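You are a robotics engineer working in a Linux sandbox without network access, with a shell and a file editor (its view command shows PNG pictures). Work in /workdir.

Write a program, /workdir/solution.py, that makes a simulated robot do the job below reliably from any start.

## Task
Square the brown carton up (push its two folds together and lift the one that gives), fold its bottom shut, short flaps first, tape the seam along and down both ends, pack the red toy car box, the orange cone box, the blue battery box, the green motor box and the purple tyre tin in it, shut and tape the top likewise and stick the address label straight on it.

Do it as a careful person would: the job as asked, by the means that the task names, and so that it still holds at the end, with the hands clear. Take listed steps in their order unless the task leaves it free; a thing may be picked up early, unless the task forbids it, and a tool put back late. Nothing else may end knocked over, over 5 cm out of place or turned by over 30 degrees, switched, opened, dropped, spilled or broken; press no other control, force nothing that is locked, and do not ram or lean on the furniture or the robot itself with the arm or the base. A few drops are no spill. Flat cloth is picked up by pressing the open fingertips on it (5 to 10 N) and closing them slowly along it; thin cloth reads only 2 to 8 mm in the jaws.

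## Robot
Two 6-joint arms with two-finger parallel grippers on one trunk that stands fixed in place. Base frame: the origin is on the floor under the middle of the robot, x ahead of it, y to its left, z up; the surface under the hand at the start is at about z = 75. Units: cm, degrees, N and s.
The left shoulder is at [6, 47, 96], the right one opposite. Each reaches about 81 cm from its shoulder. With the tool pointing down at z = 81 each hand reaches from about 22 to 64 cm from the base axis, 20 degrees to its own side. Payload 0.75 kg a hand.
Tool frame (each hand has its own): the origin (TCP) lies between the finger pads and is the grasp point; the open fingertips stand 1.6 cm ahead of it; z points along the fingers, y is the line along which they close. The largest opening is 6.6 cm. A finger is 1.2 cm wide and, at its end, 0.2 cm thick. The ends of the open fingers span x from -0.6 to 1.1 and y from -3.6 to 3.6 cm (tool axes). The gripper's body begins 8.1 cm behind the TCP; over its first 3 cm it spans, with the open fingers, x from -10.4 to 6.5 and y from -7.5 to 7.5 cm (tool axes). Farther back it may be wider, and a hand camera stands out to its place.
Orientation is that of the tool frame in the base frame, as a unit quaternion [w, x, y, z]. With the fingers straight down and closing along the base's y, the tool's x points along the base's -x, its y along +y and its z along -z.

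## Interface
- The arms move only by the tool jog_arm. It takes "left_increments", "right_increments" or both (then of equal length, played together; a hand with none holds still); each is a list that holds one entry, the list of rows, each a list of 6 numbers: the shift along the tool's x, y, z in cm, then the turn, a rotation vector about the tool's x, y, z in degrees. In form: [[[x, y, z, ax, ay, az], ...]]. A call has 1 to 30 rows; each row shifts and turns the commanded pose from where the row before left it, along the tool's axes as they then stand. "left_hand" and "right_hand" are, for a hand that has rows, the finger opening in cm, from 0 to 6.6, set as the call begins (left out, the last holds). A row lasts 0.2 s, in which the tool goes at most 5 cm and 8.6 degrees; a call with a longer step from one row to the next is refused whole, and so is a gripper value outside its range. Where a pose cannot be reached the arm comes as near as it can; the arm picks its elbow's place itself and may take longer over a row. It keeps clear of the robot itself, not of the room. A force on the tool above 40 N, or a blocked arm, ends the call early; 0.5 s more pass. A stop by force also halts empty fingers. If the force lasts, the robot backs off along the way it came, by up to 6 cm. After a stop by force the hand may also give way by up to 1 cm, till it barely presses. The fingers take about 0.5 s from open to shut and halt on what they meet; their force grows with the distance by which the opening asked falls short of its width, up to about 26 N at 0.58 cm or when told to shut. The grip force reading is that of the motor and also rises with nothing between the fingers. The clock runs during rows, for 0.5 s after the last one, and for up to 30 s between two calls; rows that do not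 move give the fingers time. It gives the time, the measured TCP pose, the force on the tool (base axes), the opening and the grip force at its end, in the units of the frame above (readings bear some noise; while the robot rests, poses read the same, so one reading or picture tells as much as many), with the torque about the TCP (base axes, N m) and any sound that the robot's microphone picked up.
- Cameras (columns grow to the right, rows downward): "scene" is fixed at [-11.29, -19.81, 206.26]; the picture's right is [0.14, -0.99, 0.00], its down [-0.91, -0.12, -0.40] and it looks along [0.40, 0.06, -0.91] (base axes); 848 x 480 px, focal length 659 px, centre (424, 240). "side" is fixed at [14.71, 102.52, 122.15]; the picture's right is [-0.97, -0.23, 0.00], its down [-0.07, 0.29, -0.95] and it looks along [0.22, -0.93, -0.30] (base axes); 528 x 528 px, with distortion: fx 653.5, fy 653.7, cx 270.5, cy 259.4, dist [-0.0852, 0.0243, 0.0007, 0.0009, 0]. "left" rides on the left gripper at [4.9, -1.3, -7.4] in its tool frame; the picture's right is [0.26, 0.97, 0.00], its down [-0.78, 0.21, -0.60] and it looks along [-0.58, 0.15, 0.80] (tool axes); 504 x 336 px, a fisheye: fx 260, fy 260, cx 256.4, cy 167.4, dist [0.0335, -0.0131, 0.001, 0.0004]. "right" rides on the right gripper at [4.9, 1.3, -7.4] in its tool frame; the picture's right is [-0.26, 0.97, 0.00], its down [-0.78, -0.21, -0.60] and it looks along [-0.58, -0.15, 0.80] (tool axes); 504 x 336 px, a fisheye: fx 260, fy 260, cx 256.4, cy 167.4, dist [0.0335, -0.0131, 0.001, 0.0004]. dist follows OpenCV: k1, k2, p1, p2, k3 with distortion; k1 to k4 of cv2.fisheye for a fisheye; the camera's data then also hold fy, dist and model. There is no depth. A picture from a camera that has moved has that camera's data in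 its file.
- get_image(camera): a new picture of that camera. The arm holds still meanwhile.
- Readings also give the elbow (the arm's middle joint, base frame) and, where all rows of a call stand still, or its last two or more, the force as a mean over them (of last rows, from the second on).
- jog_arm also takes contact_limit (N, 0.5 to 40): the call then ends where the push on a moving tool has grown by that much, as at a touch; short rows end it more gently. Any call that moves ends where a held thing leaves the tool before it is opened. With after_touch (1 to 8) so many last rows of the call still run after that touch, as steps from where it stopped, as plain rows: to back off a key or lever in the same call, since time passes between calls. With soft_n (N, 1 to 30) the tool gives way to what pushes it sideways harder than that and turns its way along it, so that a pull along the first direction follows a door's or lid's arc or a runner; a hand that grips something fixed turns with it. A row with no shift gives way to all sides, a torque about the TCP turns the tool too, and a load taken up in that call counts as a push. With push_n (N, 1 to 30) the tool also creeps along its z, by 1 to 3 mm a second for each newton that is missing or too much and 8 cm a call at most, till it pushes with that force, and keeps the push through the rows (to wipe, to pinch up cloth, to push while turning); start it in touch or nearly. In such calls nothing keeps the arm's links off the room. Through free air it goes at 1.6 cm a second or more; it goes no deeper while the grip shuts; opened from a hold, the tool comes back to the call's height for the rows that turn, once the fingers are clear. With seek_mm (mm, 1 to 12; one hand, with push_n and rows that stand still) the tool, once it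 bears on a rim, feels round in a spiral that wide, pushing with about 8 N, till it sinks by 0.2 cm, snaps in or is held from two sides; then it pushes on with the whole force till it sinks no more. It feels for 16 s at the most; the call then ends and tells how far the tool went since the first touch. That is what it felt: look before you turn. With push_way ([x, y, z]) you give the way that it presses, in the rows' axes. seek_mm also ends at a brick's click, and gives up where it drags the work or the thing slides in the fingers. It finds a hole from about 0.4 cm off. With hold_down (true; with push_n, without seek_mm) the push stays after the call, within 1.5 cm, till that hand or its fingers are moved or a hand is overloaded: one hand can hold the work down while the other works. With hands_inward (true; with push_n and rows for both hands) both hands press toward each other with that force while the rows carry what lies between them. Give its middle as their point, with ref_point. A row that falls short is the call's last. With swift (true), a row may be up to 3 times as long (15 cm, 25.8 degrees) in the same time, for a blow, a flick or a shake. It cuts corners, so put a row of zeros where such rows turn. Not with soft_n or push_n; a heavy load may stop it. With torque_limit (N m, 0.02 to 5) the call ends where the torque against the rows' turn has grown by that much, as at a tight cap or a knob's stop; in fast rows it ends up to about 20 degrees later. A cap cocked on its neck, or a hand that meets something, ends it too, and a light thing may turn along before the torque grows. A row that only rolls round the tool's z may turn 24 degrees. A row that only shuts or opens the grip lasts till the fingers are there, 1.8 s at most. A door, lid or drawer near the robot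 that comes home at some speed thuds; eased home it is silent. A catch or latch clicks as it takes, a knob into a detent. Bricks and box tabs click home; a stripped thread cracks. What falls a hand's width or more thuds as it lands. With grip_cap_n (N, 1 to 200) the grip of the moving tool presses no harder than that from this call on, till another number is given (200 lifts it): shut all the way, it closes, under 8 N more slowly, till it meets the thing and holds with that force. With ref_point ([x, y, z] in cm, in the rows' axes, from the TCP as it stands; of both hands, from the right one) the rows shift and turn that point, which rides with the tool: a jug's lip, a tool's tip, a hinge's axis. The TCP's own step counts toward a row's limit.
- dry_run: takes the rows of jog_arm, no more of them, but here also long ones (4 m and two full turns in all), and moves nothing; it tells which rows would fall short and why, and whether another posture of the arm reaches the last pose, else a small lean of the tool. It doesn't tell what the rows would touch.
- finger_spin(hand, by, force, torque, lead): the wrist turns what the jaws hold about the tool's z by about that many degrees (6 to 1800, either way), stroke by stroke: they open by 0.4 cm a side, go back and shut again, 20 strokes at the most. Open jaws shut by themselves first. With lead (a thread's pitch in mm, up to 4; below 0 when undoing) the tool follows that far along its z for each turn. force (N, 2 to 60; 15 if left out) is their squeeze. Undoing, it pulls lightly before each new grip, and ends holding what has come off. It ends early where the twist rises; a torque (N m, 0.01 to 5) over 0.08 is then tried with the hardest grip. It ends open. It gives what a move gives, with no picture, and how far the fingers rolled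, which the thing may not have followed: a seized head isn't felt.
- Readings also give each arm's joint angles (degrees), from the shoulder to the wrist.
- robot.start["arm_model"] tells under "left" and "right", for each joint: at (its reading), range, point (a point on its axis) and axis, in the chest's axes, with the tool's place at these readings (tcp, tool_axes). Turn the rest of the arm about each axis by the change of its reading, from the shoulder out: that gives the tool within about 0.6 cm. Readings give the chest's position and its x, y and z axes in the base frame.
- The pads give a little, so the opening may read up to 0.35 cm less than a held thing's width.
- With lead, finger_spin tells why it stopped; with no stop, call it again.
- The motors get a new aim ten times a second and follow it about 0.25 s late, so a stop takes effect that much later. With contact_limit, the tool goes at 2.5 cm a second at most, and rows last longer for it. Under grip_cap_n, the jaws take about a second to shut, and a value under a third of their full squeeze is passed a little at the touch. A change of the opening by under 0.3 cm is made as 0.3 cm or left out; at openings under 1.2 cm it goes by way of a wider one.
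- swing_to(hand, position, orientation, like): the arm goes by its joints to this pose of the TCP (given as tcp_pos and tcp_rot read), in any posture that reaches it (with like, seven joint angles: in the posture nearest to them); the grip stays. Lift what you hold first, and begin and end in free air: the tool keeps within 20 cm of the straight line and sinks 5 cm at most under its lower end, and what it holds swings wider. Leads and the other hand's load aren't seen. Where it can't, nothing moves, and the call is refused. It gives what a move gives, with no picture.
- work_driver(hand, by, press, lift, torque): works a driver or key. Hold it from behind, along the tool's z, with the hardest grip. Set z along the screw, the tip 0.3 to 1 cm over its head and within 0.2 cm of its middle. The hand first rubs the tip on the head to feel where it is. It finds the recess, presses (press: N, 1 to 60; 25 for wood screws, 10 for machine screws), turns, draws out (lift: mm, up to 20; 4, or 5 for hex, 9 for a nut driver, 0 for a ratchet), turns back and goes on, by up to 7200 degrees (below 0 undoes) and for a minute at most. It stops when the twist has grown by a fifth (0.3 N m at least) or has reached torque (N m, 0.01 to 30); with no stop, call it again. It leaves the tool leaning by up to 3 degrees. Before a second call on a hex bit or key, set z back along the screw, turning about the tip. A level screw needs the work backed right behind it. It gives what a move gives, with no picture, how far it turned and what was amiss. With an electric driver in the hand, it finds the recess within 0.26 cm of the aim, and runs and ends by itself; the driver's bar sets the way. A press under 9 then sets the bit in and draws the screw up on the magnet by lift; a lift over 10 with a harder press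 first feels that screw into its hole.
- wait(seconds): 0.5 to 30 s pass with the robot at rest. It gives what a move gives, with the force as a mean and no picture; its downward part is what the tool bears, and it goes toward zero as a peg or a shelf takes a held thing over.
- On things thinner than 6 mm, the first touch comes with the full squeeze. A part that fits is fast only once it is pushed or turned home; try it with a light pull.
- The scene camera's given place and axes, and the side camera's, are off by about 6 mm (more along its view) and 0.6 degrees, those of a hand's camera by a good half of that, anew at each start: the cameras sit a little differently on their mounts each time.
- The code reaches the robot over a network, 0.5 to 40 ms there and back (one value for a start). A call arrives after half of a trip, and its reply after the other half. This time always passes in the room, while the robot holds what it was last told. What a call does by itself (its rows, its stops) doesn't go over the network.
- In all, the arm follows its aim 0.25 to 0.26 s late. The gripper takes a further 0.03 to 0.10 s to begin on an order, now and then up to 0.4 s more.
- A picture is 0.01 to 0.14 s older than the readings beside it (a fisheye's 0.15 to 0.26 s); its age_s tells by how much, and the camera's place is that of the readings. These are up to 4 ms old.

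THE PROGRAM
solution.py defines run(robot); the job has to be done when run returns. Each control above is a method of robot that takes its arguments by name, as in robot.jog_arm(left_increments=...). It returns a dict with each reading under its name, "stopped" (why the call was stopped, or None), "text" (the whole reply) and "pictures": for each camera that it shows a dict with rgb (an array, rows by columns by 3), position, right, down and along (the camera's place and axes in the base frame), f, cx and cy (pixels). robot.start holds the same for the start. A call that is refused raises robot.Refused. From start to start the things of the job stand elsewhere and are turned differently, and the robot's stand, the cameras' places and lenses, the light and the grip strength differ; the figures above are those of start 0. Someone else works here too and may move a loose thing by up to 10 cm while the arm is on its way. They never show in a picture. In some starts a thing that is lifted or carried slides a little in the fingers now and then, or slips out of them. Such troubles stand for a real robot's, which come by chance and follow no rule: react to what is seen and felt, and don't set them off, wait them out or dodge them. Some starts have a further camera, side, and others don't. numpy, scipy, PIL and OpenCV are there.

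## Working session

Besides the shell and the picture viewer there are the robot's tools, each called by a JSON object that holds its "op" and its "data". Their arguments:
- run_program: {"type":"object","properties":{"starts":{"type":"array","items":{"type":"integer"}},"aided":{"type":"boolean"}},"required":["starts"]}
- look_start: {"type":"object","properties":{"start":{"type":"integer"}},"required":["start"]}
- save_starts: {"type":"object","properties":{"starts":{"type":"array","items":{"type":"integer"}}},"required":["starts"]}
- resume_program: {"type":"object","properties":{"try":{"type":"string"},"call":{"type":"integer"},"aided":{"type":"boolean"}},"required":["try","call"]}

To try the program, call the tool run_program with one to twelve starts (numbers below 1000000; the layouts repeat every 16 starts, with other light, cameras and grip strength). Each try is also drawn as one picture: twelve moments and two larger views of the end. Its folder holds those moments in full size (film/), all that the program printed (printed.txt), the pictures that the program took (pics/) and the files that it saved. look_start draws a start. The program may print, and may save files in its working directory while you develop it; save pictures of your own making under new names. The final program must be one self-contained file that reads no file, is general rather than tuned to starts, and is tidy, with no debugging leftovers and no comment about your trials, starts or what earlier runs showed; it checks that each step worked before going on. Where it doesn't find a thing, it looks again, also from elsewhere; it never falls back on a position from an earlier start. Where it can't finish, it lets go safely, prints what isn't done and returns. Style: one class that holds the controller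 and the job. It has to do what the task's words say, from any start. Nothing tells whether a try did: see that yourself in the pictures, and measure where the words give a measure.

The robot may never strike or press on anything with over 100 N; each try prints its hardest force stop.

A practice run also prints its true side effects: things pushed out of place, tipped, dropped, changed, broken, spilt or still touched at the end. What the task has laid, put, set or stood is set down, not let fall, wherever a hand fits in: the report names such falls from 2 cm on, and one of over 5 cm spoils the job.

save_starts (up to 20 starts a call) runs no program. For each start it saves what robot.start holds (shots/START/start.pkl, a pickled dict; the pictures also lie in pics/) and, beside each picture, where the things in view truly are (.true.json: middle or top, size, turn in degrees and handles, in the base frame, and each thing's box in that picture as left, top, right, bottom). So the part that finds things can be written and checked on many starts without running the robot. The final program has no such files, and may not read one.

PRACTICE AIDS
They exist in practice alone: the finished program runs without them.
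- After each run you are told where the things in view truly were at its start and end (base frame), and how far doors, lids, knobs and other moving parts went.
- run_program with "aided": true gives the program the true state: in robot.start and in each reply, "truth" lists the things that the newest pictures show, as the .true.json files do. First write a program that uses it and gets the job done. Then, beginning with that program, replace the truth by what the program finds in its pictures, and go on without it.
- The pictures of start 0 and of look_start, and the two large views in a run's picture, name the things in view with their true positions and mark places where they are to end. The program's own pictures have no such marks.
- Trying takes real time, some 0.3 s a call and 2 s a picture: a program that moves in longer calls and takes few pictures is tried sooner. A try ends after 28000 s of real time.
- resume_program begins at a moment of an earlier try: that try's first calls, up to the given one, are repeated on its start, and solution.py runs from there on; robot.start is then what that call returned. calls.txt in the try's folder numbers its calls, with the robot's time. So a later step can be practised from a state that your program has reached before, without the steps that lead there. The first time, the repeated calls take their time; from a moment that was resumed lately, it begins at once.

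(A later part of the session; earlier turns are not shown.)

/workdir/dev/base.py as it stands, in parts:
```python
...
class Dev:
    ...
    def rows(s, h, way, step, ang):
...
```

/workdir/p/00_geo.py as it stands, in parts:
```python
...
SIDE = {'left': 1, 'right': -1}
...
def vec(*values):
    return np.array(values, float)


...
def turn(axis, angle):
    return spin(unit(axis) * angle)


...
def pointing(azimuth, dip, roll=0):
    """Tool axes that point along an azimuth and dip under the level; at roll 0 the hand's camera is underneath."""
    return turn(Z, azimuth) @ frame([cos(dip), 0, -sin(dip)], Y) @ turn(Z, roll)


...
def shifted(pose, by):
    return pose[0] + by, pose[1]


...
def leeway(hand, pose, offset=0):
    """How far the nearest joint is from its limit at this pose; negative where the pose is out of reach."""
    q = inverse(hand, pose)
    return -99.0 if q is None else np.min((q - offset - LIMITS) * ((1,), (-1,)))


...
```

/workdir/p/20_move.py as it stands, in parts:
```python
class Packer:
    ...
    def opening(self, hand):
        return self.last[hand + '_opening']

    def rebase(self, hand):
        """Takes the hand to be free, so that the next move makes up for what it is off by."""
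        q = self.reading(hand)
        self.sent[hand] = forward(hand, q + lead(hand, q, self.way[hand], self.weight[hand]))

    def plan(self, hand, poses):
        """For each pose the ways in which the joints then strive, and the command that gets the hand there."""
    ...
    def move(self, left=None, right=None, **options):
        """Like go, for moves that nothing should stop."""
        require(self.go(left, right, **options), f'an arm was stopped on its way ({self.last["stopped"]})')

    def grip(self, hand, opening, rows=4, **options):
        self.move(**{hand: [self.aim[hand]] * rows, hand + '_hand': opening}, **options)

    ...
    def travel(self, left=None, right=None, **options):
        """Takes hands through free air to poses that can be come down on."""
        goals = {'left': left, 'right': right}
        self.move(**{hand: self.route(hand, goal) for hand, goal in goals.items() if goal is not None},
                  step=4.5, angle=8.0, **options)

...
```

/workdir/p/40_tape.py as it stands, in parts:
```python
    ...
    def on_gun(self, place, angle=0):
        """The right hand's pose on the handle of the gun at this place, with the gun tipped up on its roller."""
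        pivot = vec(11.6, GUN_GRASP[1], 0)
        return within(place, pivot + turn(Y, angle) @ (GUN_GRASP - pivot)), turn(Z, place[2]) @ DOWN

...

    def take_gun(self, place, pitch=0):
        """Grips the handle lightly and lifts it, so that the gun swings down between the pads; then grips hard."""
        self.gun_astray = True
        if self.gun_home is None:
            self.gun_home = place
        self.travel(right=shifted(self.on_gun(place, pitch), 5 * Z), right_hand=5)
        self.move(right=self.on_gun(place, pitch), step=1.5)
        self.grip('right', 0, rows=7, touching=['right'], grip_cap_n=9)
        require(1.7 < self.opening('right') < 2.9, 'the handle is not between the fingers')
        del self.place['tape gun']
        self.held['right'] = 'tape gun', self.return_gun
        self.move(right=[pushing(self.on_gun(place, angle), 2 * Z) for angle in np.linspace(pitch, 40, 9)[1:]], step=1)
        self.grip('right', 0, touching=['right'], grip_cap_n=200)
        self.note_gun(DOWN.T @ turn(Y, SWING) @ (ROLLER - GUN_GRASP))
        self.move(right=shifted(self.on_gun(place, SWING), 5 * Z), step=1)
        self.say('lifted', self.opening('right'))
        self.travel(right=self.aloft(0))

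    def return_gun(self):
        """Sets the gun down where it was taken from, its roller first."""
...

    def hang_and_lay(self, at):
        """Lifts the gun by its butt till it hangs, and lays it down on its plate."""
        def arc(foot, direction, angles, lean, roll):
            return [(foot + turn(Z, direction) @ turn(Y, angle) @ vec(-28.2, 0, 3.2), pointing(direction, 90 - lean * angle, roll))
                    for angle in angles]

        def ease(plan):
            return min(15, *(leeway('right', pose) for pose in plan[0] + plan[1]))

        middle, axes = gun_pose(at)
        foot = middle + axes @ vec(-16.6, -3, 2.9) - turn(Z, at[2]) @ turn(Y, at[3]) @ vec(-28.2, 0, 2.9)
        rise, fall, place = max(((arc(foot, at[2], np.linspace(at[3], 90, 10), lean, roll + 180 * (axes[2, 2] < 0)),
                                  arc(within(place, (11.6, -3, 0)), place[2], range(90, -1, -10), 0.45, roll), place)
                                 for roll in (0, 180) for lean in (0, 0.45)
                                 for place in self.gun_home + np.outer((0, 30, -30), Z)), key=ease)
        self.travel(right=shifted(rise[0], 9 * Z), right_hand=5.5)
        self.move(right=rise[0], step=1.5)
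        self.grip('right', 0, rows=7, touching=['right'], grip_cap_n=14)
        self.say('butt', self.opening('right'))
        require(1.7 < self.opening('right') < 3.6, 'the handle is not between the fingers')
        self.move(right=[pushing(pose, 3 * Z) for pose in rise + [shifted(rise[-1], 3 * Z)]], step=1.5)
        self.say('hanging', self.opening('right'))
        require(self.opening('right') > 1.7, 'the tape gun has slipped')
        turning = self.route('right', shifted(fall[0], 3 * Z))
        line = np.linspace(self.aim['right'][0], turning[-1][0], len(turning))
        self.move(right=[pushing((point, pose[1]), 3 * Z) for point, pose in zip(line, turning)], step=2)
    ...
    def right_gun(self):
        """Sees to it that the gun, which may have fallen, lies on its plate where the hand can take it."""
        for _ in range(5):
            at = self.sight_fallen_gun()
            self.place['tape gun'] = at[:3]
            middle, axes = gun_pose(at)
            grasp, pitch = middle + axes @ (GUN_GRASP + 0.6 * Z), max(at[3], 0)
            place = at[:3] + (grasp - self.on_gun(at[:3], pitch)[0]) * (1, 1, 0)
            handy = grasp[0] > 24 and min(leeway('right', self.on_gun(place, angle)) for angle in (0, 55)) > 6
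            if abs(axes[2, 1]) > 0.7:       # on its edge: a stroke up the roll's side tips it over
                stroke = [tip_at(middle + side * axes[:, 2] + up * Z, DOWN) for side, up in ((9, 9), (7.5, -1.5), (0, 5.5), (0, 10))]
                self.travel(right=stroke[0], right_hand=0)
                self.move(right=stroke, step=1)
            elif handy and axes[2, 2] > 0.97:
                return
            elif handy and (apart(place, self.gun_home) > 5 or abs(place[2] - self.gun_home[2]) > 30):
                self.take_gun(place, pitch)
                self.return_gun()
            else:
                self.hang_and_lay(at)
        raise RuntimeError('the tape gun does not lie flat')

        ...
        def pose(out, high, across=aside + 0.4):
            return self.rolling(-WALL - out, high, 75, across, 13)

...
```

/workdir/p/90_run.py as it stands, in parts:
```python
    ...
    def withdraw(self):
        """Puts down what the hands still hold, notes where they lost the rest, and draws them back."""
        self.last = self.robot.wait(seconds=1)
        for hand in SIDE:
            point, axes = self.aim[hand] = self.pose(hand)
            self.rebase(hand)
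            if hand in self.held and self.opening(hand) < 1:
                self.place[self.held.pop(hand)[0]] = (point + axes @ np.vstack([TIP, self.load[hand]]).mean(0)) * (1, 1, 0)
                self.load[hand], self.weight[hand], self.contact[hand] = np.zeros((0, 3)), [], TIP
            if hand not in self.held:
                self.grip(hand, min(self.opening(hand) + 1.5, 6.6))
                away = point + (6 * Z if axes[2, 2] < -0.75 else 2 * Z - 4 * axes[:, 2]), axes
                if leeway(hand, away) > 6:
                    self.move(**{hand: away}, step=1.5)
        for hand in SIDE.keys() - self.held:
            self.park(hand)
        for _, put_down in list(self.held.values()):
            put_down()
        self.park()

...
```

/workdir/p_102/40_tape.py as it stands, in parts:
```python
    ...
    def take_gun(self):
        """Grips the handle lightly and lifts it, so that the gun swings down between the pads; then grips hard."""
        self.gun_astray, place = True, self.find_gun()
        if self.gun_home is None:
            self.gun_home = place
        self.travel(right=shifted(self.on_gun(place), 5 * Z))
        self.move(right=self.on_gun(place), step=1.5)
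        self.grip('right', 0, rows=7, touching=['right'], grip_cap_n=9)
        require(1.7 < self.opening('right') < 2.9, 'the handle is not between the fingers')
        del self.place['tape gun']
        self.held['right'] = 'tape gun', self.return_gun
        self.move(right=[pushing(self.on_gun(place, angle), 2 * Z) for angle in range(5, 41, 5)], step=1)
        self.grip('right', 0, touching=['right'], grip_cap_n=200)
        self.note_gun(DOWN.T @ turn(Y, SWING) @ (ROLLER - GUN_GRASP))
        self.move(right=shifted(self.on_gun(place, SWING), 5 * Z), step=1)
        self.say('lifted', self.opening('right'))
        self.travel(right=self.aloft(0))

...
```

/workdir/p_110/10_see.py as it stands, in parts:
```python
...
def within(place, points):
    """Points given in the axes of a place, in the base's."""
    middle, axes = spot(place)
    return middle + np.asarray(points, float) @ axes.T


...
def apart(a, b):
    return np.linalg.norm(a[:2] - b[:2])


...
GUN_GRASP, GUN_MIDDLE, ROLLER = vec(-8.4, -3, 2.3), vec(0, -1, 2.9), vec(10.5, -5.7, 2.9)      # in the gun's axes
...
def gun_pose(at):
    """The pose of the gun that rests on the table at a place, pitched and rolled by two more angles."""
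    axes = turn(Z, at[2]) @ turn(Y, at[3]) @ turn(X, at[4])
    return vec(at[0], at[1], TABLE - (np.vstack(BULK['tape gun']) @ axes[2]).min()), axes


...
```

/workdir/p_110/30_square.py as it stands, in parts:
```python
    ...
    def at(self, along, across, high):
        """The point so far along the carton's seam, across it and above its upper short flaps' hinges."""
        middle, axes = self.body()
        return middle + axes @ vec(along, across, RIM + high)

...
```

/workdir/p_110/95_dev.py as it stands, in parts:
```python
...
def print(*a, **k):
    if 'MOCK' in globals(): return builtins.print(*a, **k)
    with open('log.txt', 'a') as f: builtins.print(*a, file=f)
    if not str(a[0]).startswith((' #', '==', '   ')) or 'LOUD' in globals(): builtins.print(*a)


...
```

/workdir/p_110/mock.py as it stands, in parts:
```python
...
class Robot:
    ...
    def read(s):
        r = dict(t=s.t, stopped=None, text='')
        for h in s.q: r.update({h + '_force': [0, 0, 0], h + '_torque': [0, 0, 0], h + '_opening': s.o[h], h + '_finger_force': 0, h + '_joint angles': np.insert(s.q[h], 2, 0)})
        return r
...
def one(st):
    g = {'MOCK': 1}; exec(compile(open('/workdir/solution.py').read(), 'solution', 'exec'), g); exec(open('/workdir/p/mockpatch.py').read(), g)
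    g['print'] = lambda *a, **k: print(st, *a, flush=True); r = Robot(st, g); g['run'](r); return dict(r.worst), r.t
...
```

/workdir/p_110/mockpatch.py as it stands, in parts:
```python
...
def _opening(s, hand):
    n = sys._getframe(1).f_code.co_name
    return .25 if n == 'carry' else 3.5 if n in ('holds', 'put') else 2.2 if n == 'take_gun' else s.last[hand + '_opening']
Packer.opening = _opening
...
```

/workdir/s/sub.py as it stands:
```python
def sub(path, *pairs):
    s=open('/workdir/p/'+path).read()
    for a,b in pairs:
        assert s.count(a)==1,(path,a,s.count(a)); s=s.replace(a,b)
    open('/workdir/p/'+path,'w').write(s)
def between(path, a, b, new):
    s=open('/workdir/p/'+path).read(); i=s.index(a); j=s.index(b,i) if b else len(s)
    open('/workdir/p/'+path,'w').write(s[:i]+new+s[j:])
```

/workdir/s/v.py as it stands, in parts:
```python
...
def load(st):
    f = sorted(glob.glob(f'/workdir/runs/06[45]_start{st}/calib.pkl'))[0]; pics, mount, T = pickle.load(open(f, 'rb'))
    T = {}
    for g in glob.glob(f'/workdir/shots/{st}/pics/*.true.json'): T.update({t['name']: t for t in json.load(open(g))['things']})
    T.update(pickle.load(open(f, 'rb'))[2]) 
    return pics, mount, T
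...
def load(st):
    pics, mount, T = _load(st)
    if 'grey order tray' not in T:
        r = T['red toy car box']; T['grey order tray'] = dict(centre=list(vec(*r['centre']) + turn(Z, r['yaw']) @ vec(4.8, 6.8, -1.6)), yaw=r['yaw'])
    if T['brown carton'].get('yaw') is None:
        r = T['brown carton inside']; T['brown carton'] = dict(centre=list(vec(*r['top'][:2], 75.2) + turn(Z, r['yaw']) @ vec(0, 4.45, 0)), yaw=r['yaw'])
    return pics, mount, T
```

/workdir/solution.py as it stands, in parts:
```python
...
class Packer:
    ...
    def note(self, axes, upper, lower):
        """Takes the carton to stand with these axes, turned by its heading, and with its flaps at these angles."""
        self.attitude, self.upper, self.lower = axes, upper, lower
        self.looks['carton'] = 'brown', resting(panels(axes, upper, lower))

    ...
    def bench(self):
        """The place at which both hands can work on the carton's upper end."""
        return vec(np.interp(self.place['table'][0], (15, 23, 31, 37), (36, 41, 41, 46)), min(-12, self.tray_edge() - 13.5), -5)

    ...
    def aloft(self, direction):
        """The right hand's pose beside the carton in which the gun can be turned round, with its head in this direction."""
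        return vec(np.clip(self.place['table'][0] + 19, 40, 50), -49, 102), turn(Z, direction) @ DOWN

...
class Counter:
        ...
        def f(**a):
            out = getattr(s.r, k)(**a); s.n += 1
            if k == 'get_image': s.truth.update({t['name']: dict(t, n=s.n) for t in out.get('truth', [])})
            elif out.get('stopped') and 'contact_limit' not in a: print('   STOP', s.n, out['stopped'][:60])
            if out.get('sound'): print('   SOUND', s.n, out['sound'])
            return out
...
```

View /workdir/v/a.png

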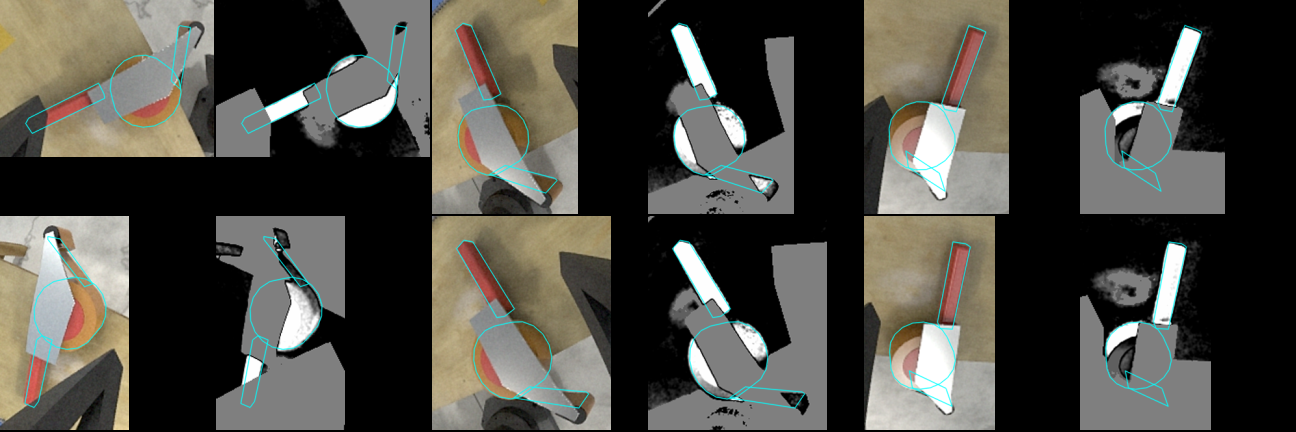

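```bash
cd /workdir && cat > /tmp/e.py <<'EOF'
exec(open('s/sub.py').read())
between('40_tape.py', "    def hang_and_lay(", "        self.travel(right=shifted(rise[0], 9 * Z)", '''    def hang_and_lay(self, at):
        """Lifts the gun by its butt till it hangs over the free table, and lays it down on its plate."""
        def arc(foot, slide, direction, angles, length, lean, roll):
            return [(foot + min(index / 6, 1) * slide + turn(Z, direction) @ turn(Y, angle) @ vec(-length, 0, 3.2),
                     pointing(direction, 90 - lean * angle, roll)) for index, angle in enumerate(angles)]

        def ease(poses):
            return min(15, *(min(leeway('right', pose), 3 * (pose[0][0] - 20)) for pose in poses))

        middle, axes = gun_pose(at)
        foot = middle + axes @ vec(-16.6, -3, 2.9) - turn(Z, at[2]) @ turn(Y, at[3]) @ vec(-28.2, 0, 2.9)
        slide = (np.clip(foot, (self.place['table'][0] + 10, -60, 0), (54, -36, 0)) - foot) * (1, 1, 0)
        plans = [(max((arc(foot, slide, at[2], np.linspace(at[3], 90, 10), length, lean, roll + 180 * (axes[2, 2] < 0))
                       for lean in (0, 0.45)), key=ease),
                  arc(within(place, (11.6, -3, 0)), 0, place[2], range(90, -1, -10), length, 0.45, roll), place)
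                 for length in (28.2, 24) for roll in (0, 180) for place in self.gun_home + np.outer((0, 30, -30), Z)]
        rise, fall, place = max(plans, key=lambda plan: ease(plan[0] + plan[1]))
''')
sub('40_tape.py', ('''            grasp, pitch = middle + axes @ (GUN_GRASP + 0.6 * Z), max(at[3], 0)
            place = at[:3] + (grasp - self.on_gun(at[:3], pitch)[0]) * (1, 1, 0)
            handy = grasp[0] > 24 and min(leeway('right', self.on_gun(place, angle)) for angle in (0, 55)) > 6
''', '''            handy = all(pose[0][0] > 24 and leeway('right', pose) > 6 for pose in (self.on_gun(at), self.on_gun(at, 55)))
'''), ('''            elif handy and (apart(place, self.gun_home) > 5 or abs(place[2] - self.gun_home[2]) > 30):
                self.take_gun(place, pitch)
                self.return_gun()
''', ''), ("def take_gun(self, place, pitch=0):", "def take_gun(self, place):"), ("shifted(self.on_gun(place, pitch), 5 * Z)", "shifted(self.on_gun(place), 5 * Z)"),
("self.move(right=self.on_gun(place, pitch), step=1.5)", "self.move(right=self.on_gun(place), step=1.5)"), ("np.linspace(pitch, 40, 9)[1:]", "range(5, 41, 5)"))
sub('90_run.py', ('''        for hand in SIDE:
            point, axes = self.aim[hand] = self.pose(hand)
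            self.rebase(hand)
            if hand in self.held and''', '''        for hand in SIDE:
            point, axes = self.aim[hand] = self.pose(hand)
            self.rebase(hand)
            if hand in self.held and'''), ('''            if hand not in self.held:
                self.grip(hand, min(self.opening(hand) + 1.5, 6.6))
                away = point + (6 * Z if axes[2, 2] < -0.75 else 2 * Z - 4 * axes[:, 2]), axes
                if leeway(hand, away) > 6:
                    self.move(**{hand: away}, step=1.5)
        for hand in SIDE.keys() - self.held:
''', '''        free = [hand for hand in SIDE if hand not in self.held]
        for hand in free:
            point, axes = self.aim[hand]
            self.grip(hand, min(self.opening(hand) + 1.5, 6.6))
            away = point + (6 * Z if axes[2, 2] < -0.75 else 2 * Z - 4 * axes[:, 2]), axes
            if leeway(hand, away) > 6:
                self.move(**{hand: away}, step=1.5)
        for hand in free:
'''))
t=open('p/mockpatch.py').read().replace("2.2 if n == 'take_gun'", "2.2 if n in ('take_gun', 'send', 'hang_and_lay')"); open('p/mockpatch.py','w').write(t)
EOF
python /tmp/e.py; p/b; (N=10 python p/mock.py 12 2 5 2>&1 | tail -18); cat s/map.py | cut -c1-200 | head -30
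```

```text
4 ing its bottom lim=((6.2,r,5,1391),12) arms=((1.8,1352),2) room=((-1.2,r,1224,tabl),2) speed=((-10.7,l,1174),2)
5 urning it over lim=((13.3,r,5,1040),2) arms=((14.6,1048),12) room=((0.6,r,1004,plat),2) speed=((-10.2,r,1011),2)
6 ng the red box lim=((9.6,l,1,1534),5) arms=((22.2,1538),5) room=((0.4,r,1547,top),2) speed=((-12.4,r,1547),2)
7 the orange box lim=((17.5,l,1,1534),12) arms=((20.5,1490),2) room=((0.4,l,1534,top),2) speed=((-10.7,r,1490),12)
8 g the blue box lim=((14.9,l,1,1534),12) arms=((20.1,1490),5) room=((0.0,l,1495,tabl),12) speed=((-10.8,r,1545),2)
9  the green box lim=((12.3,r,4,1548),12) arms=((19.9,1490),5) room=((1.7,l,1505,top),2) speed=((-10.7,r,1490),12)
10 the purple tin lim=((18.7,l,1,1534),12) arms=((20.1,1490),2) room=((1.5,l,1505,top),2) speed=((-10.8,r,1490),5)
11 g its top shut lim=((18.9,l,4,1102),2) arms=((0.6,1137),12) room=((2.7,l,1126,plat),2) speed=((-11.8,l,1117),12)
12 taping its top lim=((13.8,l,1,1340),12) arms=((1.6,1352),2) room=((-1.8,r,1394,plat),2) speed=((-11.3,r,1375),12)
13 g the label on lim=((18.9,l,1,1580),12) arms=((1.4,1613),12) room=((1.2,l,1622,plat),2) speed=((-10.0,l,1578),2)
time 1060
import subprocess, glob
g = globals(); exec(''.join(open(f).read() for f in sorted(glob.glob('/workdir/p/[0-8][0-9]_*.py'))), g)
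np.set_printoptions(precision=1, suppress=True, linewidth=200)
def dummy(place, axes=UPRIGHT, upper=OPEN, lower=OPEN):
    d = Packer.__new__(Packer); d.place = {'carton': vec(*place)}; d.looks = dict(LOOKS); d.note(axes, upper, lower); return d
def chart(title, f, yaw=-4, xs=range(36, 52, 2), ys=range(-4, -22, -2), **k):
    print(title, 'yaw', yaw); print('    ', *[f'{y:9d}' for y in ys])
    for x in xs:
        row = []
        for y in ys:
            d = dummy((x, y, yaw), **k); v = min((leeway(h, p), n) for n, h, p in f(d)); row.append(f'{v[0]:4.0f} {v[1][:4]:4s}' if v[0] < 12 else f'{v[0]:4.0f}     ')
        print(f'{x:4d}', *row)
LOWEST, HIGHEST = LIMITS
```

```bash
cd /workdir && cut -c1-230 p/mock.py | sed -n '1,24p;40,53p'; python -c "
import pickle; P=pickle.load(open('s/places.pkl','rb')); print({k:(v['tape gun'].round().tolist(), round(v['table'][0])) for k,v in P.items()} if isinstance(P,dict) else [(v['tape gun'].round().tolist(), round(v['table'][0])) for v in P])"
```

```text
"""mock.py [-v] [starts]: ideal kinematics, no world; per stage: least joint leeway, arm gap, room to things"""
import pickle, sys, os, collections
from scipy.spatial import cKDTree
import numpy as np
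class Robot:
    def __init__(s, start, g):
        s.g = g; s.Refused = OSError; s.st = start; s.start = pickle.load(open(f'/workdir/shots/{start % 16}/start.pkl', 'rb')); s.t = 0; s.stage = ''
        s.q = {h: np.delete(g['vec'](*s.start[h + '_joint angles']), 2) for h in g['SIDE']}
        s.c = {h: g['forward'](h, s.q[h] + g['lead'](h, s.q[h], 0)) for h in s.q}; s.o = {h: 6.6 for h in s.q}; s.w = {h: 0 for h in s.q}
        s.worst = collections.defaultdict(lambda: dict(lim=(99,), arms=(99,), room=(99,), speed=(99,)))
    def prepare(s, d):
        s.d = d; d.place.update(pickle.load(open('/workdir/s/places.pkl', 'rb'))[s.st % 16]); s.stage = 'park'; d.park()
    def read(s):
        r = dict(t=s.t, stopped=None, text='')
        for h in s.q: r.update({h + '_force': [0, 0, 0], h + '_torque': [0, 0, 0], h + '_opening': s.o[h], h + '_finger_force': 0, h + '_joint angles': np.insert(s.q[h], 2, 0)})
        return r
    def note(s, k, v, *a):
        if v < s.worst[s.stage][k][0]: s.worst[s.stage][k] = (round(float(v), 1), *a)
    def pts(s, h):
        pose, J, _ = s.g['links'](h, s.q[h]); return np.vstack([s.g['hand_points'](pose, s.o[h]), s.d.load[h] @ pose[1].T + pose[0]]), np.vstack([np.linspace(J[1], J[2], 12), np.linspace(J[2], J[3], 12)])
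    def jog_arm(s, **k):
        g = s.g; n = max(len(k.get(h + '_increments', [[]])[0]) for h in s.q); assert 1 <= n <= 30
        for h in s.q: s.o[h] = k.get(h + '_hand', s.o[h])
        ln = next(f.f_lineno for f in iter(lambda f=[sys._getframe()]: f.__setitem__(0, f[0].f_back) or f[0], None) if f.f_code.co_name not in ('f', 'send', 'go', 'move', 'travel', 'grip', 'touch', 'put', 'park', 'stand_back', '_t
        s.t += .2 * n + .5; r = s.read(); r['stopped'] = 'touch' if 'contact_limit' in k else None; return r
    def swing_to(s, hand, position, orientation, like):
        g = s.g; s.q[hand] = np.delete(like, 2); s.c[hand] = (np.array(position), g['Rotation'].from_quat(np.roll(orientation, -1)).as_matrix()); return s.read()
    def get_image(s, camera): return dict(pictures={camera: dict(s.start['pictures'][camera], rgb=np.zeros((8, 8, 3)))})
    def wait(s, seconds): s.t += seconds; return s.read()
def one(st):
    g = {'MOCK': 1}; exec(compile(open('/workdir/solution.py').read(), 'solution', 'exec'), g); exec(open('/workdir/p/mockpatch.py').read(), g)
    g['print'] = lambda *a, **k: print(st, *a, flush=True); r = Robot(st, g); g['run'](r); return dict(r.worst), r.t
if __name__ == '__main__':
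    from multiprocessing import Pool
    os.chdir('/tmp'); sts = list(map(int, sys.argv[1:] or range(16))); R = Pool(2).map(one, sts)
    for stage in list(dict.fromkeys(k for w, _ in R for k in w))[-int(os.environ.get('N', 0)):]:
        print(f'{stage:14s}', *[f"{k}={min((w[stage][k], st) for (w, _), st in zip(R, sts) if stage in w)}".replace("'", '').replace(' ', '') for k in ('lim', 'arms', 'room', 'speed')])
    print('time', round(max(t for _, t in R)))
{0: ([47.0, -50.0, -8.0], 22), 1: ([57.0, -40.0, -7.0], 28), 2: ([45.0, -37.0, 6.0], 19), 3: ([50.0, -41.0, 13.0], 24), 4: ([50.0, -41.0, 23.0], 24), 5: ([52.0, -46.0, 1.0], 28), 6: ([48.0, -45.0, -8.0], 23), 7: ([52.0, -41.0, -8.0], 23), 8: ([42.0, -41.0, -12.0], 20), 9: ([56.0, -43.0, -19.0], 29), 10: ([55.0, -50.0, -7.0], 29), 11: ([46.0, -38.0, 8.0], 18), 12: ([57.0, -45.0, -10.0], 34), 13: ([53.0, -46.0, -2.0], 23), 14: ([49.0, -43.0, -13.0], 24), 15: ([53.0, -53.0, -6.0], 23)}
```

```bash
cd /workdir && cat > s/fall.py <<'EOF'
"""feasibility of hang_and_lay over fallen poses"""
import sys, pickle, collections, numpy as np
from multiprocessing import Pool
def one(st):
    g = {'MOCK': 1}; exec(compile(open('/workdir/solution.py').read(), 'solution', 'exec'), g); exec(open('/workdir/p/mockpatch.py').read(), g)
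    vec, rng = g['vec'], np.random.default_rng(st); out = []
    d = g['Dev'].__new__(g['Dev']); d.place = pickle.load(open('/workdir/s/places.pkl', 'rb'))[st]; d.place['platform'] = np.zeros(3); d.looks = dict(g['LOOKS']); d.former = None
    d.place['carton'] = d.bench(); d.note(g['UPRIGHT'], g['AJAR'], g['OPEN']); d.gun_home = d.place['tape gun']
    d.offset = {h: np.zeros(6) for h in g['SIDE']}; d.way = dict(d.offset); d.weight = {h: [] for h in g['SIDE']}; d.load = {h: np.zeros((0, 3)) for h in g['SIDE']}; d.contact = dict.fromkeys(g['SIDE'], g['TIP']); d.aim = {}; d.sent = {}; d.held = {}
    def send(rows, options):
        for r in rows.values(): r.clear()
        return True
    d.send = send; d.rebase = lambda h: None; d.opening = lambda h: 2.2
    for i in range(40):
        at = vec(rng.uniform(max(d.place['table'][0], 28), 58), rng.uniform(-72, -32), rng.uniform(-180, 180), 0, 180 * rng.integers(2))
        d.aim['right'] = d.sent['right'] = d.aloft(0); d.place['tape gun'] = at[:3]
        try: d.hang_and_lay(at); r = 'ok'
        except RuntimeError as e:
            import traceback; r = [f.lineno for f in traceback.extract_tb(e.__traceback__) if f.name == 'hang_and_lay'][0], str(e)[10:]
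        butt = g['within'](at, (-16.6, -3 * g['cos'](at[4]), 0))
        out.append((st, at.round(), butt[:2].round(), r))
    return out
if __name__ == '__main__':
    R = sum(Pool(2).map(one, [0, 1, 2, 8, 12, 15]), [])
    print(sum(r[3] == 'ok' for r in R), len(R))
    for r in R:
        if r[3] != 'ok': print(*r)
EOF
python s/fall.py 2>&1 | cut -c1-150 | awk 'NR==1 || NR%2==0' | head -45; grep -n "self.travel(right=shifted(rise\|self.move(right=\[pushing(pose, 3 \* Z) for pose in rise\|turning = \|zip(line, turning\|self.move(right=fall" solution.py | cut -c1-60
```

```text
multiprocessing.pool.RemoteTraceback: 
"""
                    ~~~~^^^^^^^^^^^^^^^
    return list(map(*args))
    try: d.hang_and_lay(at); r = 'ok'
  File "solution", line 1285, in hang_and_lay
  File "solution", line 593, in move
"""
The above exception was the direct cause of the following exception:
Traceback (most recent call last):
1285:        self.travel(right=shifted(rise[0], 9 * Z), righ
1290:        self.move(right=[pushing(pose, 3 * Z) for pose 
1293:        turning = self.route('right', shifted(fall[0], 
1295:        self.move(right=[pushing((point, pose[1]), 3 * 
1297:        self.move(right=fall, step=1.5, touching=['righ
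```

```bash
cd /workdir && sed -i "s/d.send = send;/d.send = send; d.last = {'stopped': None};/" s/fall.py; python s/fall.py 2>&1 | cut -c1-150 | awk 'NR==1 || NR%2==0' | head -45
```

```text
206 240
0 [ 50. -65. 131.   0.   0.] [ 63. -76.] (1285, 'hand cannot reach [ 60. -72.  87.]')
0 [  56.  -57. -142.    0.    0.] [ 68. -45.] (1285, 'hand cannot reach [ 62. -48. 100.]')
0 [ 57. -66. 170.   0. 180.] [ 73. -72.] (1285, 'hand cannot reach [ 73. -72.  87.]')
0 [ 56. -69. 123.   0. 180.] [ 62. -85.] (1285, 'hand cannot reach [ 62. -85.  87.]')
1 [  44.  -34. -128.    0.  180.] [ 56. -23.] (1285, 'hand cannot reach [ 56. -26. 103.]')
1 [ 56. -39. 139.   0.   0.] [ 70. -48.] (1285, 'hand cannot reach [ 70. -48.  87.]')
2 [ 53. -57. 171.   0. 180.] [ 69. -62.] (1285, 'hand cannot reach [ 69. -62.  87.]')
2 [ 52. -70. 172.   0. 180.] [ 68. -75.] (1285, 'hand cannot reach [ 68. -75.  87.]')
8 [ 58. -67. -45.   0.   0.] [ 44. -58.] (1290, 'hand cannot reach [ 56. -62. 106.]')
8 [  56.  -64. -175.    0.    0.] [ 72. -60.] (1285, 'hand cannot reach [ 72. -60.  87.]')
12 [ 56. -46. 134.   0.   0.] [ 70. -56.] (1285, 'hand cannot reach [ 70. -56.  87.]')
12 [ 53. -42. 162.   0.   0.] [ 70. -45.] (1285, 'hand cannot reach [ 66. -43.  87.]')
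12 [  56.  -39. -143.    0.    0.] [ 68. -27.] (1285, 'hand cannot reach [ 68. -27.  87.]')
12 [  54.  -52. -152.    0.  180.] [ 71. -47.] (1285, 'hand cannot reach [ 71. -47.  87.]')
15 [ 55. -53. 168.   0.   0.] [ 72. -54.] (1285, 'hand cannot reach [ 72. -54.  87.]')
15 [ 49. -70. -13.   0.   0.] [ 32. -69.] (1290, 'hand cannot reach [ 57. -61. 106.]')
15 [ 54. -71. -12.   0. 180.] [ 38. -65.] (1290, 'hand cannot reach [ 57. -61. 106.]')
```

```bash
cd /workdir && ls p runs | tail -30 && wc -l p/*.py && cat p/40_tape.py
```

```text
100_start8
101_start8
102_start0
102_start1
102_start2
102_start3
102_start4
102_start5
102_start6
102_start7
103_start5
104_start5
105_start5
106_start5
107_start5
108_start5
109_start5
110_start5
111_start0
111_start1
111_start12
111_start15
111_start2
111_start4
111_start6
111_start9
112_start9
113_start9
114_start2
115_start2
   225 p/00_geo.py
   250 p/10_see.py
   222 p/20_move.py
   110 p/25_cal.py
   162 p/30_square.py
    97 p/33_carry.py
   118 p/35_flaps.py
   268 p/40_tape.py
   113 p/45_pack.py
    81 p/50_label.py
    61 p/90_run.py
    85 p/95_dev.py
    53 p/mock.py
    37 p/mockpatch.py
  1882 total

    # ------------------------------------------------------------ the tape gun

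    def on_gun(self, place, angle=0):
        """The right hand's pose on the handle of the gun at this place, with the gun tipped up on its roller."""
        pivot = vec(11.6, GUN_GRASP[1], 0)
        return within(place, pivot + turn(Y, angle) @ (GUN_GRASP - pivot)), turn(Z, place[2]) @ DOWN

    def aloft(self, direction):
        """The right hand's pose beside the carton in which the gun can be turned round, with its head in this direction."""
        return vec(np.clip(self.place['table'][0] + 19, 40, 50), -49, 102), turn(Z, direction) @ DOWN

    def note_gun(self, roller):
        """Takes the gun to be held, swung down between the pads, with its roller at this point of the tool."""
        axes = DOWN.T @ turn(Y, SWING)
        self.contact['right'] = roller
        self.load['right'] = roller + (np.vstack([block(s.min(0), s.max(0), 3) for s in BULK['tape gun']]) - ROLLER) @ axes.T
        self.weight['right'] = [(roller + axes @ (GUN_MIDDLE - ROLLER), 3.6 * Z)]

    def find_gun(self):
        target = np.clip(spot(self.place['tape gun'])[0], (42, -52, TABLE), (58, -25, TABLE))
        self.travel(right=self.viewpoint('right', target - 8 * X, pointing(45, 70), 30), right_hand=5)
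        require(self.find('tape gun', [self.look('scene'), self.look('right')]), 'the tape gun does not lie where it should')
        return self.place['tape gun']

    def take_gun(self, place):
        """Grips the handle lightly and lifts it, so that the gun swings down between the pads; then grips hard."""
        self.gun_astray = True
        if self.gun_home is None:
            self.gun_home = place
        self.travel(right=shifted(self.on_gun(place), 5 * Z), right_hand=5)
        self.move(right=self.on_gun(place), step=1.5)
        self.grip('right', 0, rows=7, touching=['right'], grip_cap_n=9)
        require(1.7 < self.opening('right') < 2.9, 'the handle is not between the fingers')
        del self.place['tape gun']
        self.held['right'] = 'tape gun', self.return_gun
        self.move(right=[pushing(self.on_gun(place, angle), 2 * Z) for angle in range(5, 41, 5)], step=1)
        self.grip('right', 0, touching=['right'], grip_cap_n=200)
        self.note_gun(DOWN.T @ turn(Y, SWING) @ (ROLLER - GUN_GRASP))
        self.move(right=shifted(self.on_gun(place, SWING), 5 * Z), step=1)
        self.say('lifted', self.opening('right'))
        self.travel(right=self.aloft(0))

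    def return_gun(self):
        """Sets the gun down where it was taken from, its roller first."""
        self.travel(right=self.aloft(0))
        self.move(right=shifted(self.on_gun(self.gun_home, SWING), 6 * Z))
        self.move(right=self.on_gun(self.gun_home, SWING), step=1)
        self.weight['right'], self.load['right'], self.contact['right'] = [], np.zeros((0, 3)), TIP
        self.move(right=[self.on_gun(self.gun_home, angle) for angle in np.linspace(SWING, 0, 8)], step=1, touching=['right'])
        self.say('laid')
        self.grip('right', 5)
        del self.held['right']
        self.place['tape gun'] = self.gun_home
        self.move(right=shifted(self.on_gun(self.gun_home), 8 * Z), step=2)

    def gun_view(self, name):
        """A picture in which neither the other things of the job count, nor what is grey or was amber all along."""
        seen = self.look(name)
        others = [within(self.place[thing], np.vstack(self.looks[thing][1])) for thing in self.place.keys() & LOOKS.keys() - {'tape gun'}]
        seen['clear'] *= unhidden(seen, others) * (seen['tint'][1] > 0.17) * (self.no_amber if name == 'scene' else True)
        return seen

    def sight_fallen_gun(self):
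        """The gun's place, pitch and roll, wherever and whichever way it lies."""
        self.park()
        views = [self.gun_view('scene')]
        for target in ((30, -50), (35, -20), (40, -72), (58, -45), None):
            if (rough := lie_of_gun(views, vec(42, -40, 0), (28, 45))) is not None:
                break
            require(target, 'the tape gun is not to be seen')
            self.travel(right=self.vantage('right', vec(*target, TABLE), Z, 42), right_hand=6.6)
            views = [self.gun_view('right')]
        self.place['tape gun'] = rough[:3]
        for toward in ((-0.5, -0.5, 1), (0.5, 0.2, 1)):
            self.travel(right=self.vantage('right', gun_solids(rough)[1].mean(0), unit(toward), 38), right_hand=6.6)
            views.append(self.gun_view('right'))
        at = lie_of_gun(views, rough, 10)
        self.say('fallen', rough, at, self.gun_lies(), cams=())
        self.keep('fallen', rough if at is None else at, [{k: v for k, v in p.items() if k != 'tint'} for p in views], self.gains, dict(self.robot.truth))
        require(at is not None, 'the tape gun does not show clearly')
        return np.r_[at[:2], wrapped(at[2:])]

    def hang_and_lay(self, at):
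        """Lifts the gun by its butt till it hangs over the free table, and lays it down on its plate."""
        def arc(foot, slide, direction, angles, length, lean, roll):
            return [(foot + min(index / 6, 1) * slide + turn(Z, direction) @ turn(Y, angle) @ vec(-length, 0, 3.2),
                     pointing(direction, 90 - lean * angle, roll)) for index, angle in enumerate(angles)]

        def ease(poses):
            return min(15, *(min(leeway('right', pose), 3 * (pose[0][0] - 20)) for pose in poses))

        middle, axes = gun_pose(at)
        foot = middle + axes @ vec(-16.6, -3, 2.9) - turn(Z, at[2]) @ turn(Y, at[3]) @ vec(-28.2, 0, 2.9)
        slide = (np.clip(foot, (self.place['table'][0] + 10, -60, 0), (54, -36, 0)) - foot) * (1, 1, 0)
        plans = [(max((arc(foot, slide, at[2], np.linspace(at[3], 90, 10), length, lean, roll + 180 * (axes[2, 2] < 0))
                       for lean in (0, 0.45)), key=ease),
                  arc(within(place, (11.6, -3, 0)), 0, place[2], range(90, -1, -10), length, 0.45, roll), place)
                 for length in (28.2, 24) for roll in (0, 180) for place in self.gun_home + np.outer((0, 30, -30), Z)]
        rise, fall, place = max(plans, key=lambda plan: ease(plan[0] + plan[1]))
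        self.travel(right=shifted(rise[0], 9 * Z), right_hand=5.5)
        self.move(right=rise[0], step=1.5)
        self.grip('right', 0, rows=7, touching=['right'], grip_cap_n=14)
        self.say('butt', self.opening('right'))
        require(1.7 < self.opening('right') < 3.6, 'the handle is not between the fingers')
        self.move(right=[pushing(pose, 3 * Z) for pose in rise + [shifted(rise[-1], 3 * Z)]], step=1.5)
        self.say('hanging', self.opening('right'))
        require(self.opening('right') > 1.7, 'the tape gun has slipped')
        turning = self.route('right', shifted(fall[0], 3 * Z))
        line = np.linspace(self.aim['right'][0], turning[-1][0], len(turning))
        self.move(right=[pushing((point, pose[1]), 3 * Z) for point, pose in zip(line, turning)], step=2)
        self.say('turned', self.opening('right'))
        self.move(right=fall, step=1.5, touching=['right'])
        self.grip('right', 5)
        self.move(right=shifted(fall[-1], 8 * Z), step=2)
        self.place['tape gun'] = place

    def right_gun(self):
        """Sees to it that the gun, which may have fallen, lies on its plate where the hand can take it."""
        for _ in range(5):
            at = self.sight_fallen_gun()
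            self.place['tape gun'] = at[:3]
            middle, axes = gun_pose(at)
            handy = all(pose[0][0] > 24 and leeway('right', pose) > 6 for pose in (self.on_gun(at), self.on_gun(at, 55)))
            if abs(axes[2, 1]) > 0.7:       # on its edge: a stroke up the roll's side tips it over
                stroke = [tip_at(middle + side * axes[:, 2] + up * Z, DOWN) for side, up in ((9, 9), (7.5, -1.5), (0, 5.5), (0, 10))]
                self.travel(right=stroke[0], right_hand=0)
                self.move(right=stroke, step=1)
            elif handy and axes[2, 2] > 0.97:
                return
            else:
                self.hang_and_lay(at)
        raise RuntimeError('the tape gun does not lie flat')

    def tidy_gun(self):
        """Makes sure that the gun lies where it was taken from."""
        def at_home():
            place = self.find_gun()
            return apart(place, self.gun_home) < 3 and abs(place[2] - self.gun_home[2]) < 15

        if not at_home():
            self.take_gun(self.place['tape gun'])
            self.return_gun()
            require(at_home(), 'the tape gun is not back in its place')
        self.gun_astray = False

    # ------------------------------------------------------------ taping

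    def rolling(self, along, high, lean, across=0.0, roll=0):
        """The right hand's pose with the gun's roller at this point of the carton, and its handle leaning toward the robot."""
        axes = self.body()[1] @ turn(X, -roll) @ turn(Y, -lean) @ np.column_stack([-Z, X, -Y]) @ turn(Y, -SWING) @ DOWN
        return self.at(along, across, high) - axes @ self.contact['right'], axes

    def hold_down(self, along, across, force):
        """Presses with the left hand on another spot of the upper end."""
        self.move(left=[shifted(self.aim['left'], up * Z) for up in (0, 2)]
                  + [self.holding(along, across, high, push, 33) for high, push in ((2, 0), (0, 0), (0, force))], step=1)

    def roll(self, poses, way, force, outset=0):
        """Rolls tape on through these poses, pressing along a way of the carton."""
        way = self.body()[1] @ way
        poses = [pushing(pose, outset * way) for pose in poses]
        push = {'push_n': force, 'push_way': (way @ poses[0][1]).tolist(), 'touching': ['right'], 'step': 0.6}
        self.move(right=poses[0], step=0.7, touching=['right'])
        self.move(right=[poses[0]] * 12, **push)
        self.say('pressed', vec(*self.last['left_force']), vec(*self.last['right_force']), self.last['right_torque'][1], self.opening('right'))
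        for pose in poses[1:]:
            self.move(right=pose, **push)
            self.say('rolled', vec(*self.last['right_force']), self.last['right_torque'][1], self.opening('right'))
        self.aim['right'] = self.pose('right')
        self.rebase('right')

    def tape_seam(self, aside):
        """Rolls tape over the seam's far part; when that holds the flaps, the left hand makes way for the rest.

        The gun leans so that the push and the roller's drag together do not twist it in the jaws.
        """
        self.move(right=self.rolling(5, TOP + 2, 18, aside))
        self.roll([self.rolling(along, TOP - 0.5, 18, aside) for along in (5, 11.8)], -Z, 3)
        self.move(right=self.rolling(11.8, TOP + 3, 18, aside), step=1)
        self.hold_down(0, 5, 15)
        self.move(right=self.rolling(7, TOP + 2, 2, aside))
        self.roll([self.rolling(along, TOP - 0.5, 2, aside) for along in (7, -11.6)], -Z, 3)
        self.move(right=self.rolling(-11.6, TOP + 3, 2, aside), step=1)
        self.move(right=self.rolling(8, TOP + 3, 15, -2), step=2)
        self.hold_down(1, 0, 20)

    def tape_far_wall(self, aside):
        """Rolls tape down and up the far wall. The hand reaches ever farther past it, so that the gun gives in the jaws."""
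        lean = max(range(0, 21, 4), key=lambda lean: min(leeway('right', self.rolling(WALL + 2, 0, lean)), 15))
        self.move(right=[self.rolling(WALL + 2, TOP + 2, 20), self.rolling(WALL + 2, -0.5, lean, aside)], step=1.5)
        for depth, high in ((1.3, -0.4), (2.4, -4.8), (3.5, 0.5)):
            self.move(right=pushing(self.rolling(WALL - depth, high, lean - 2.5 * depth + 2, aside + 0.15 * depth), -3 * X), step=0.5)
            self.say('rolled', vec(*self.last['right_force']), self.last['right_torque'][1], self.opening('right'))
        self.move(right=[self.rolling(WALL + 1.5, 1, lean, aside), self.rolling(WALL, TOP + 4, 20, aside)], step=1)

    def tape_near_wall(self, aside):
        """Turns the gun round and rolls tape down the near wall.

        The gun lies nearly level, so that the push does not twist it, and is rolled a little to clear the platform.
        """
        def pose(out, high, across=aside + 0.4):
            return self.rolling(-WALL - out, high, 75, across, 13)

        self.travel(right=self.aloft(-60))
        self.travel(right=self.aloft(130))
        self.travel(right=pose(3, TOP + 4, -8))
        self.move(right=[pose(2.5, 3), pose(2.5, -0.3)], step=1.5)
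        self.roll([pose(0, -0.3), pose(0, -4.3)], X, 4, 3)
        self.move(right=[pose(4, -2.5), pose(4, TOP + 4), pose(3, TOP + 4, -8)], step=1.5)
        self.travel(right=self.aloft(130))

    def tape(self, faces, aside):
        """Tapes these faces while the left hand holds the carton, aiming so far to the left of the seam."""
        if self.upper == SHUT and SEAM not in faces:
            self.travel(left=self.holding(1, 0, 3, dip=33), left_hand=0)
            self.hold_down(1, 0, 20)
        else:
            self.hold_shut()
        self.take_gun(self.find_gun())
        self.travel(right=self.aloft(-60))
        self.find('carton', [self.look('scene')], 4)
        if faces != [NEAR]:
            way_in = [self.rolling(6, TOP + 3.5, 15, across) for across in (-20, -12, 0)]
            self.travel(right=way_in[0])
            self.move(right=way_in)
            if SEAM in faces:
                self.tape_seam(aside)
            if FAR in faces:
                self.tape_far_wall(aside)
            self.move(right=way_in[0], step=2)
        if NEAR in faces:
            self.tape_near_wall(aside)
        self.move(left=[self.holding(1, across, high, dip=33) for across, high in ((0, 0), (3, 4), (6, 9))], step=1)
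        self.return_gun()

    def shows_tape(self, seen, middle, out, length):
        """Whether the picture shows tape on both sides of the seam's line, over a length of a face about this point."""
        axes = self.body()[1] @ np.column_stack([np.cross(Y, out), Y, out])
        plane = grid(self.at(*middle), axes, (length / 2, 6.5), 4)
        colours = cv2.blur(sample(seen, plane).astype('float32') * self.gains[seen['name']], (5, 3)) + 2
        redness = np.log(colours[..., 0] / colours[..., 2])
        lanes = np.minimum(redness[18:26].max(0), redness[27:35].max(0)) - np.median(np.r_[redness[:10], redness[-10:]])
        self.say('tape', lanes.min(), np.median(lanes), cams=())
        self.keep('tape', sample(seen, grid(self.at(*middle), axes, (length / 2 + 3, 9), 8)), lanes)
        return lanes.min() > 0.2

    def bare_faces(self):
        """Looks at the seam and at both end walls; gives those that lack tape."""
        if self.upper != SHUT:
            return [SEAM, NEAR, FAR]
        bare = [] if self.shows_tape(self.look('scene'), (0, 0, 0.7), Z, 19) else [SEAM]
        self.park('left')
        for end in (FAR, NEAR):
            middle = (11.5 * end, 0, -2.65)
            self.travel(right=self.vantage('right', self.at(*middle), self.body()[1] @ unit((end, -0.5, 0.4)), 26))
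            if not self.shows_tape(self.look('right'), middle, end * X, 4.5):
                bare.append(end)
        return bare

    def seal(self):
        """Tapes the upper end shut, and goes over what is still bare with another aim."""
        for aside in (0.6, 1.4, -0.3, None):
            if not (faces := self.bare_faces()):
                return self.tidy_gun()
            require(aside is not None, 'some of the tape is missing')
            self.tape(faces, aside)
            self.find_carton()
```

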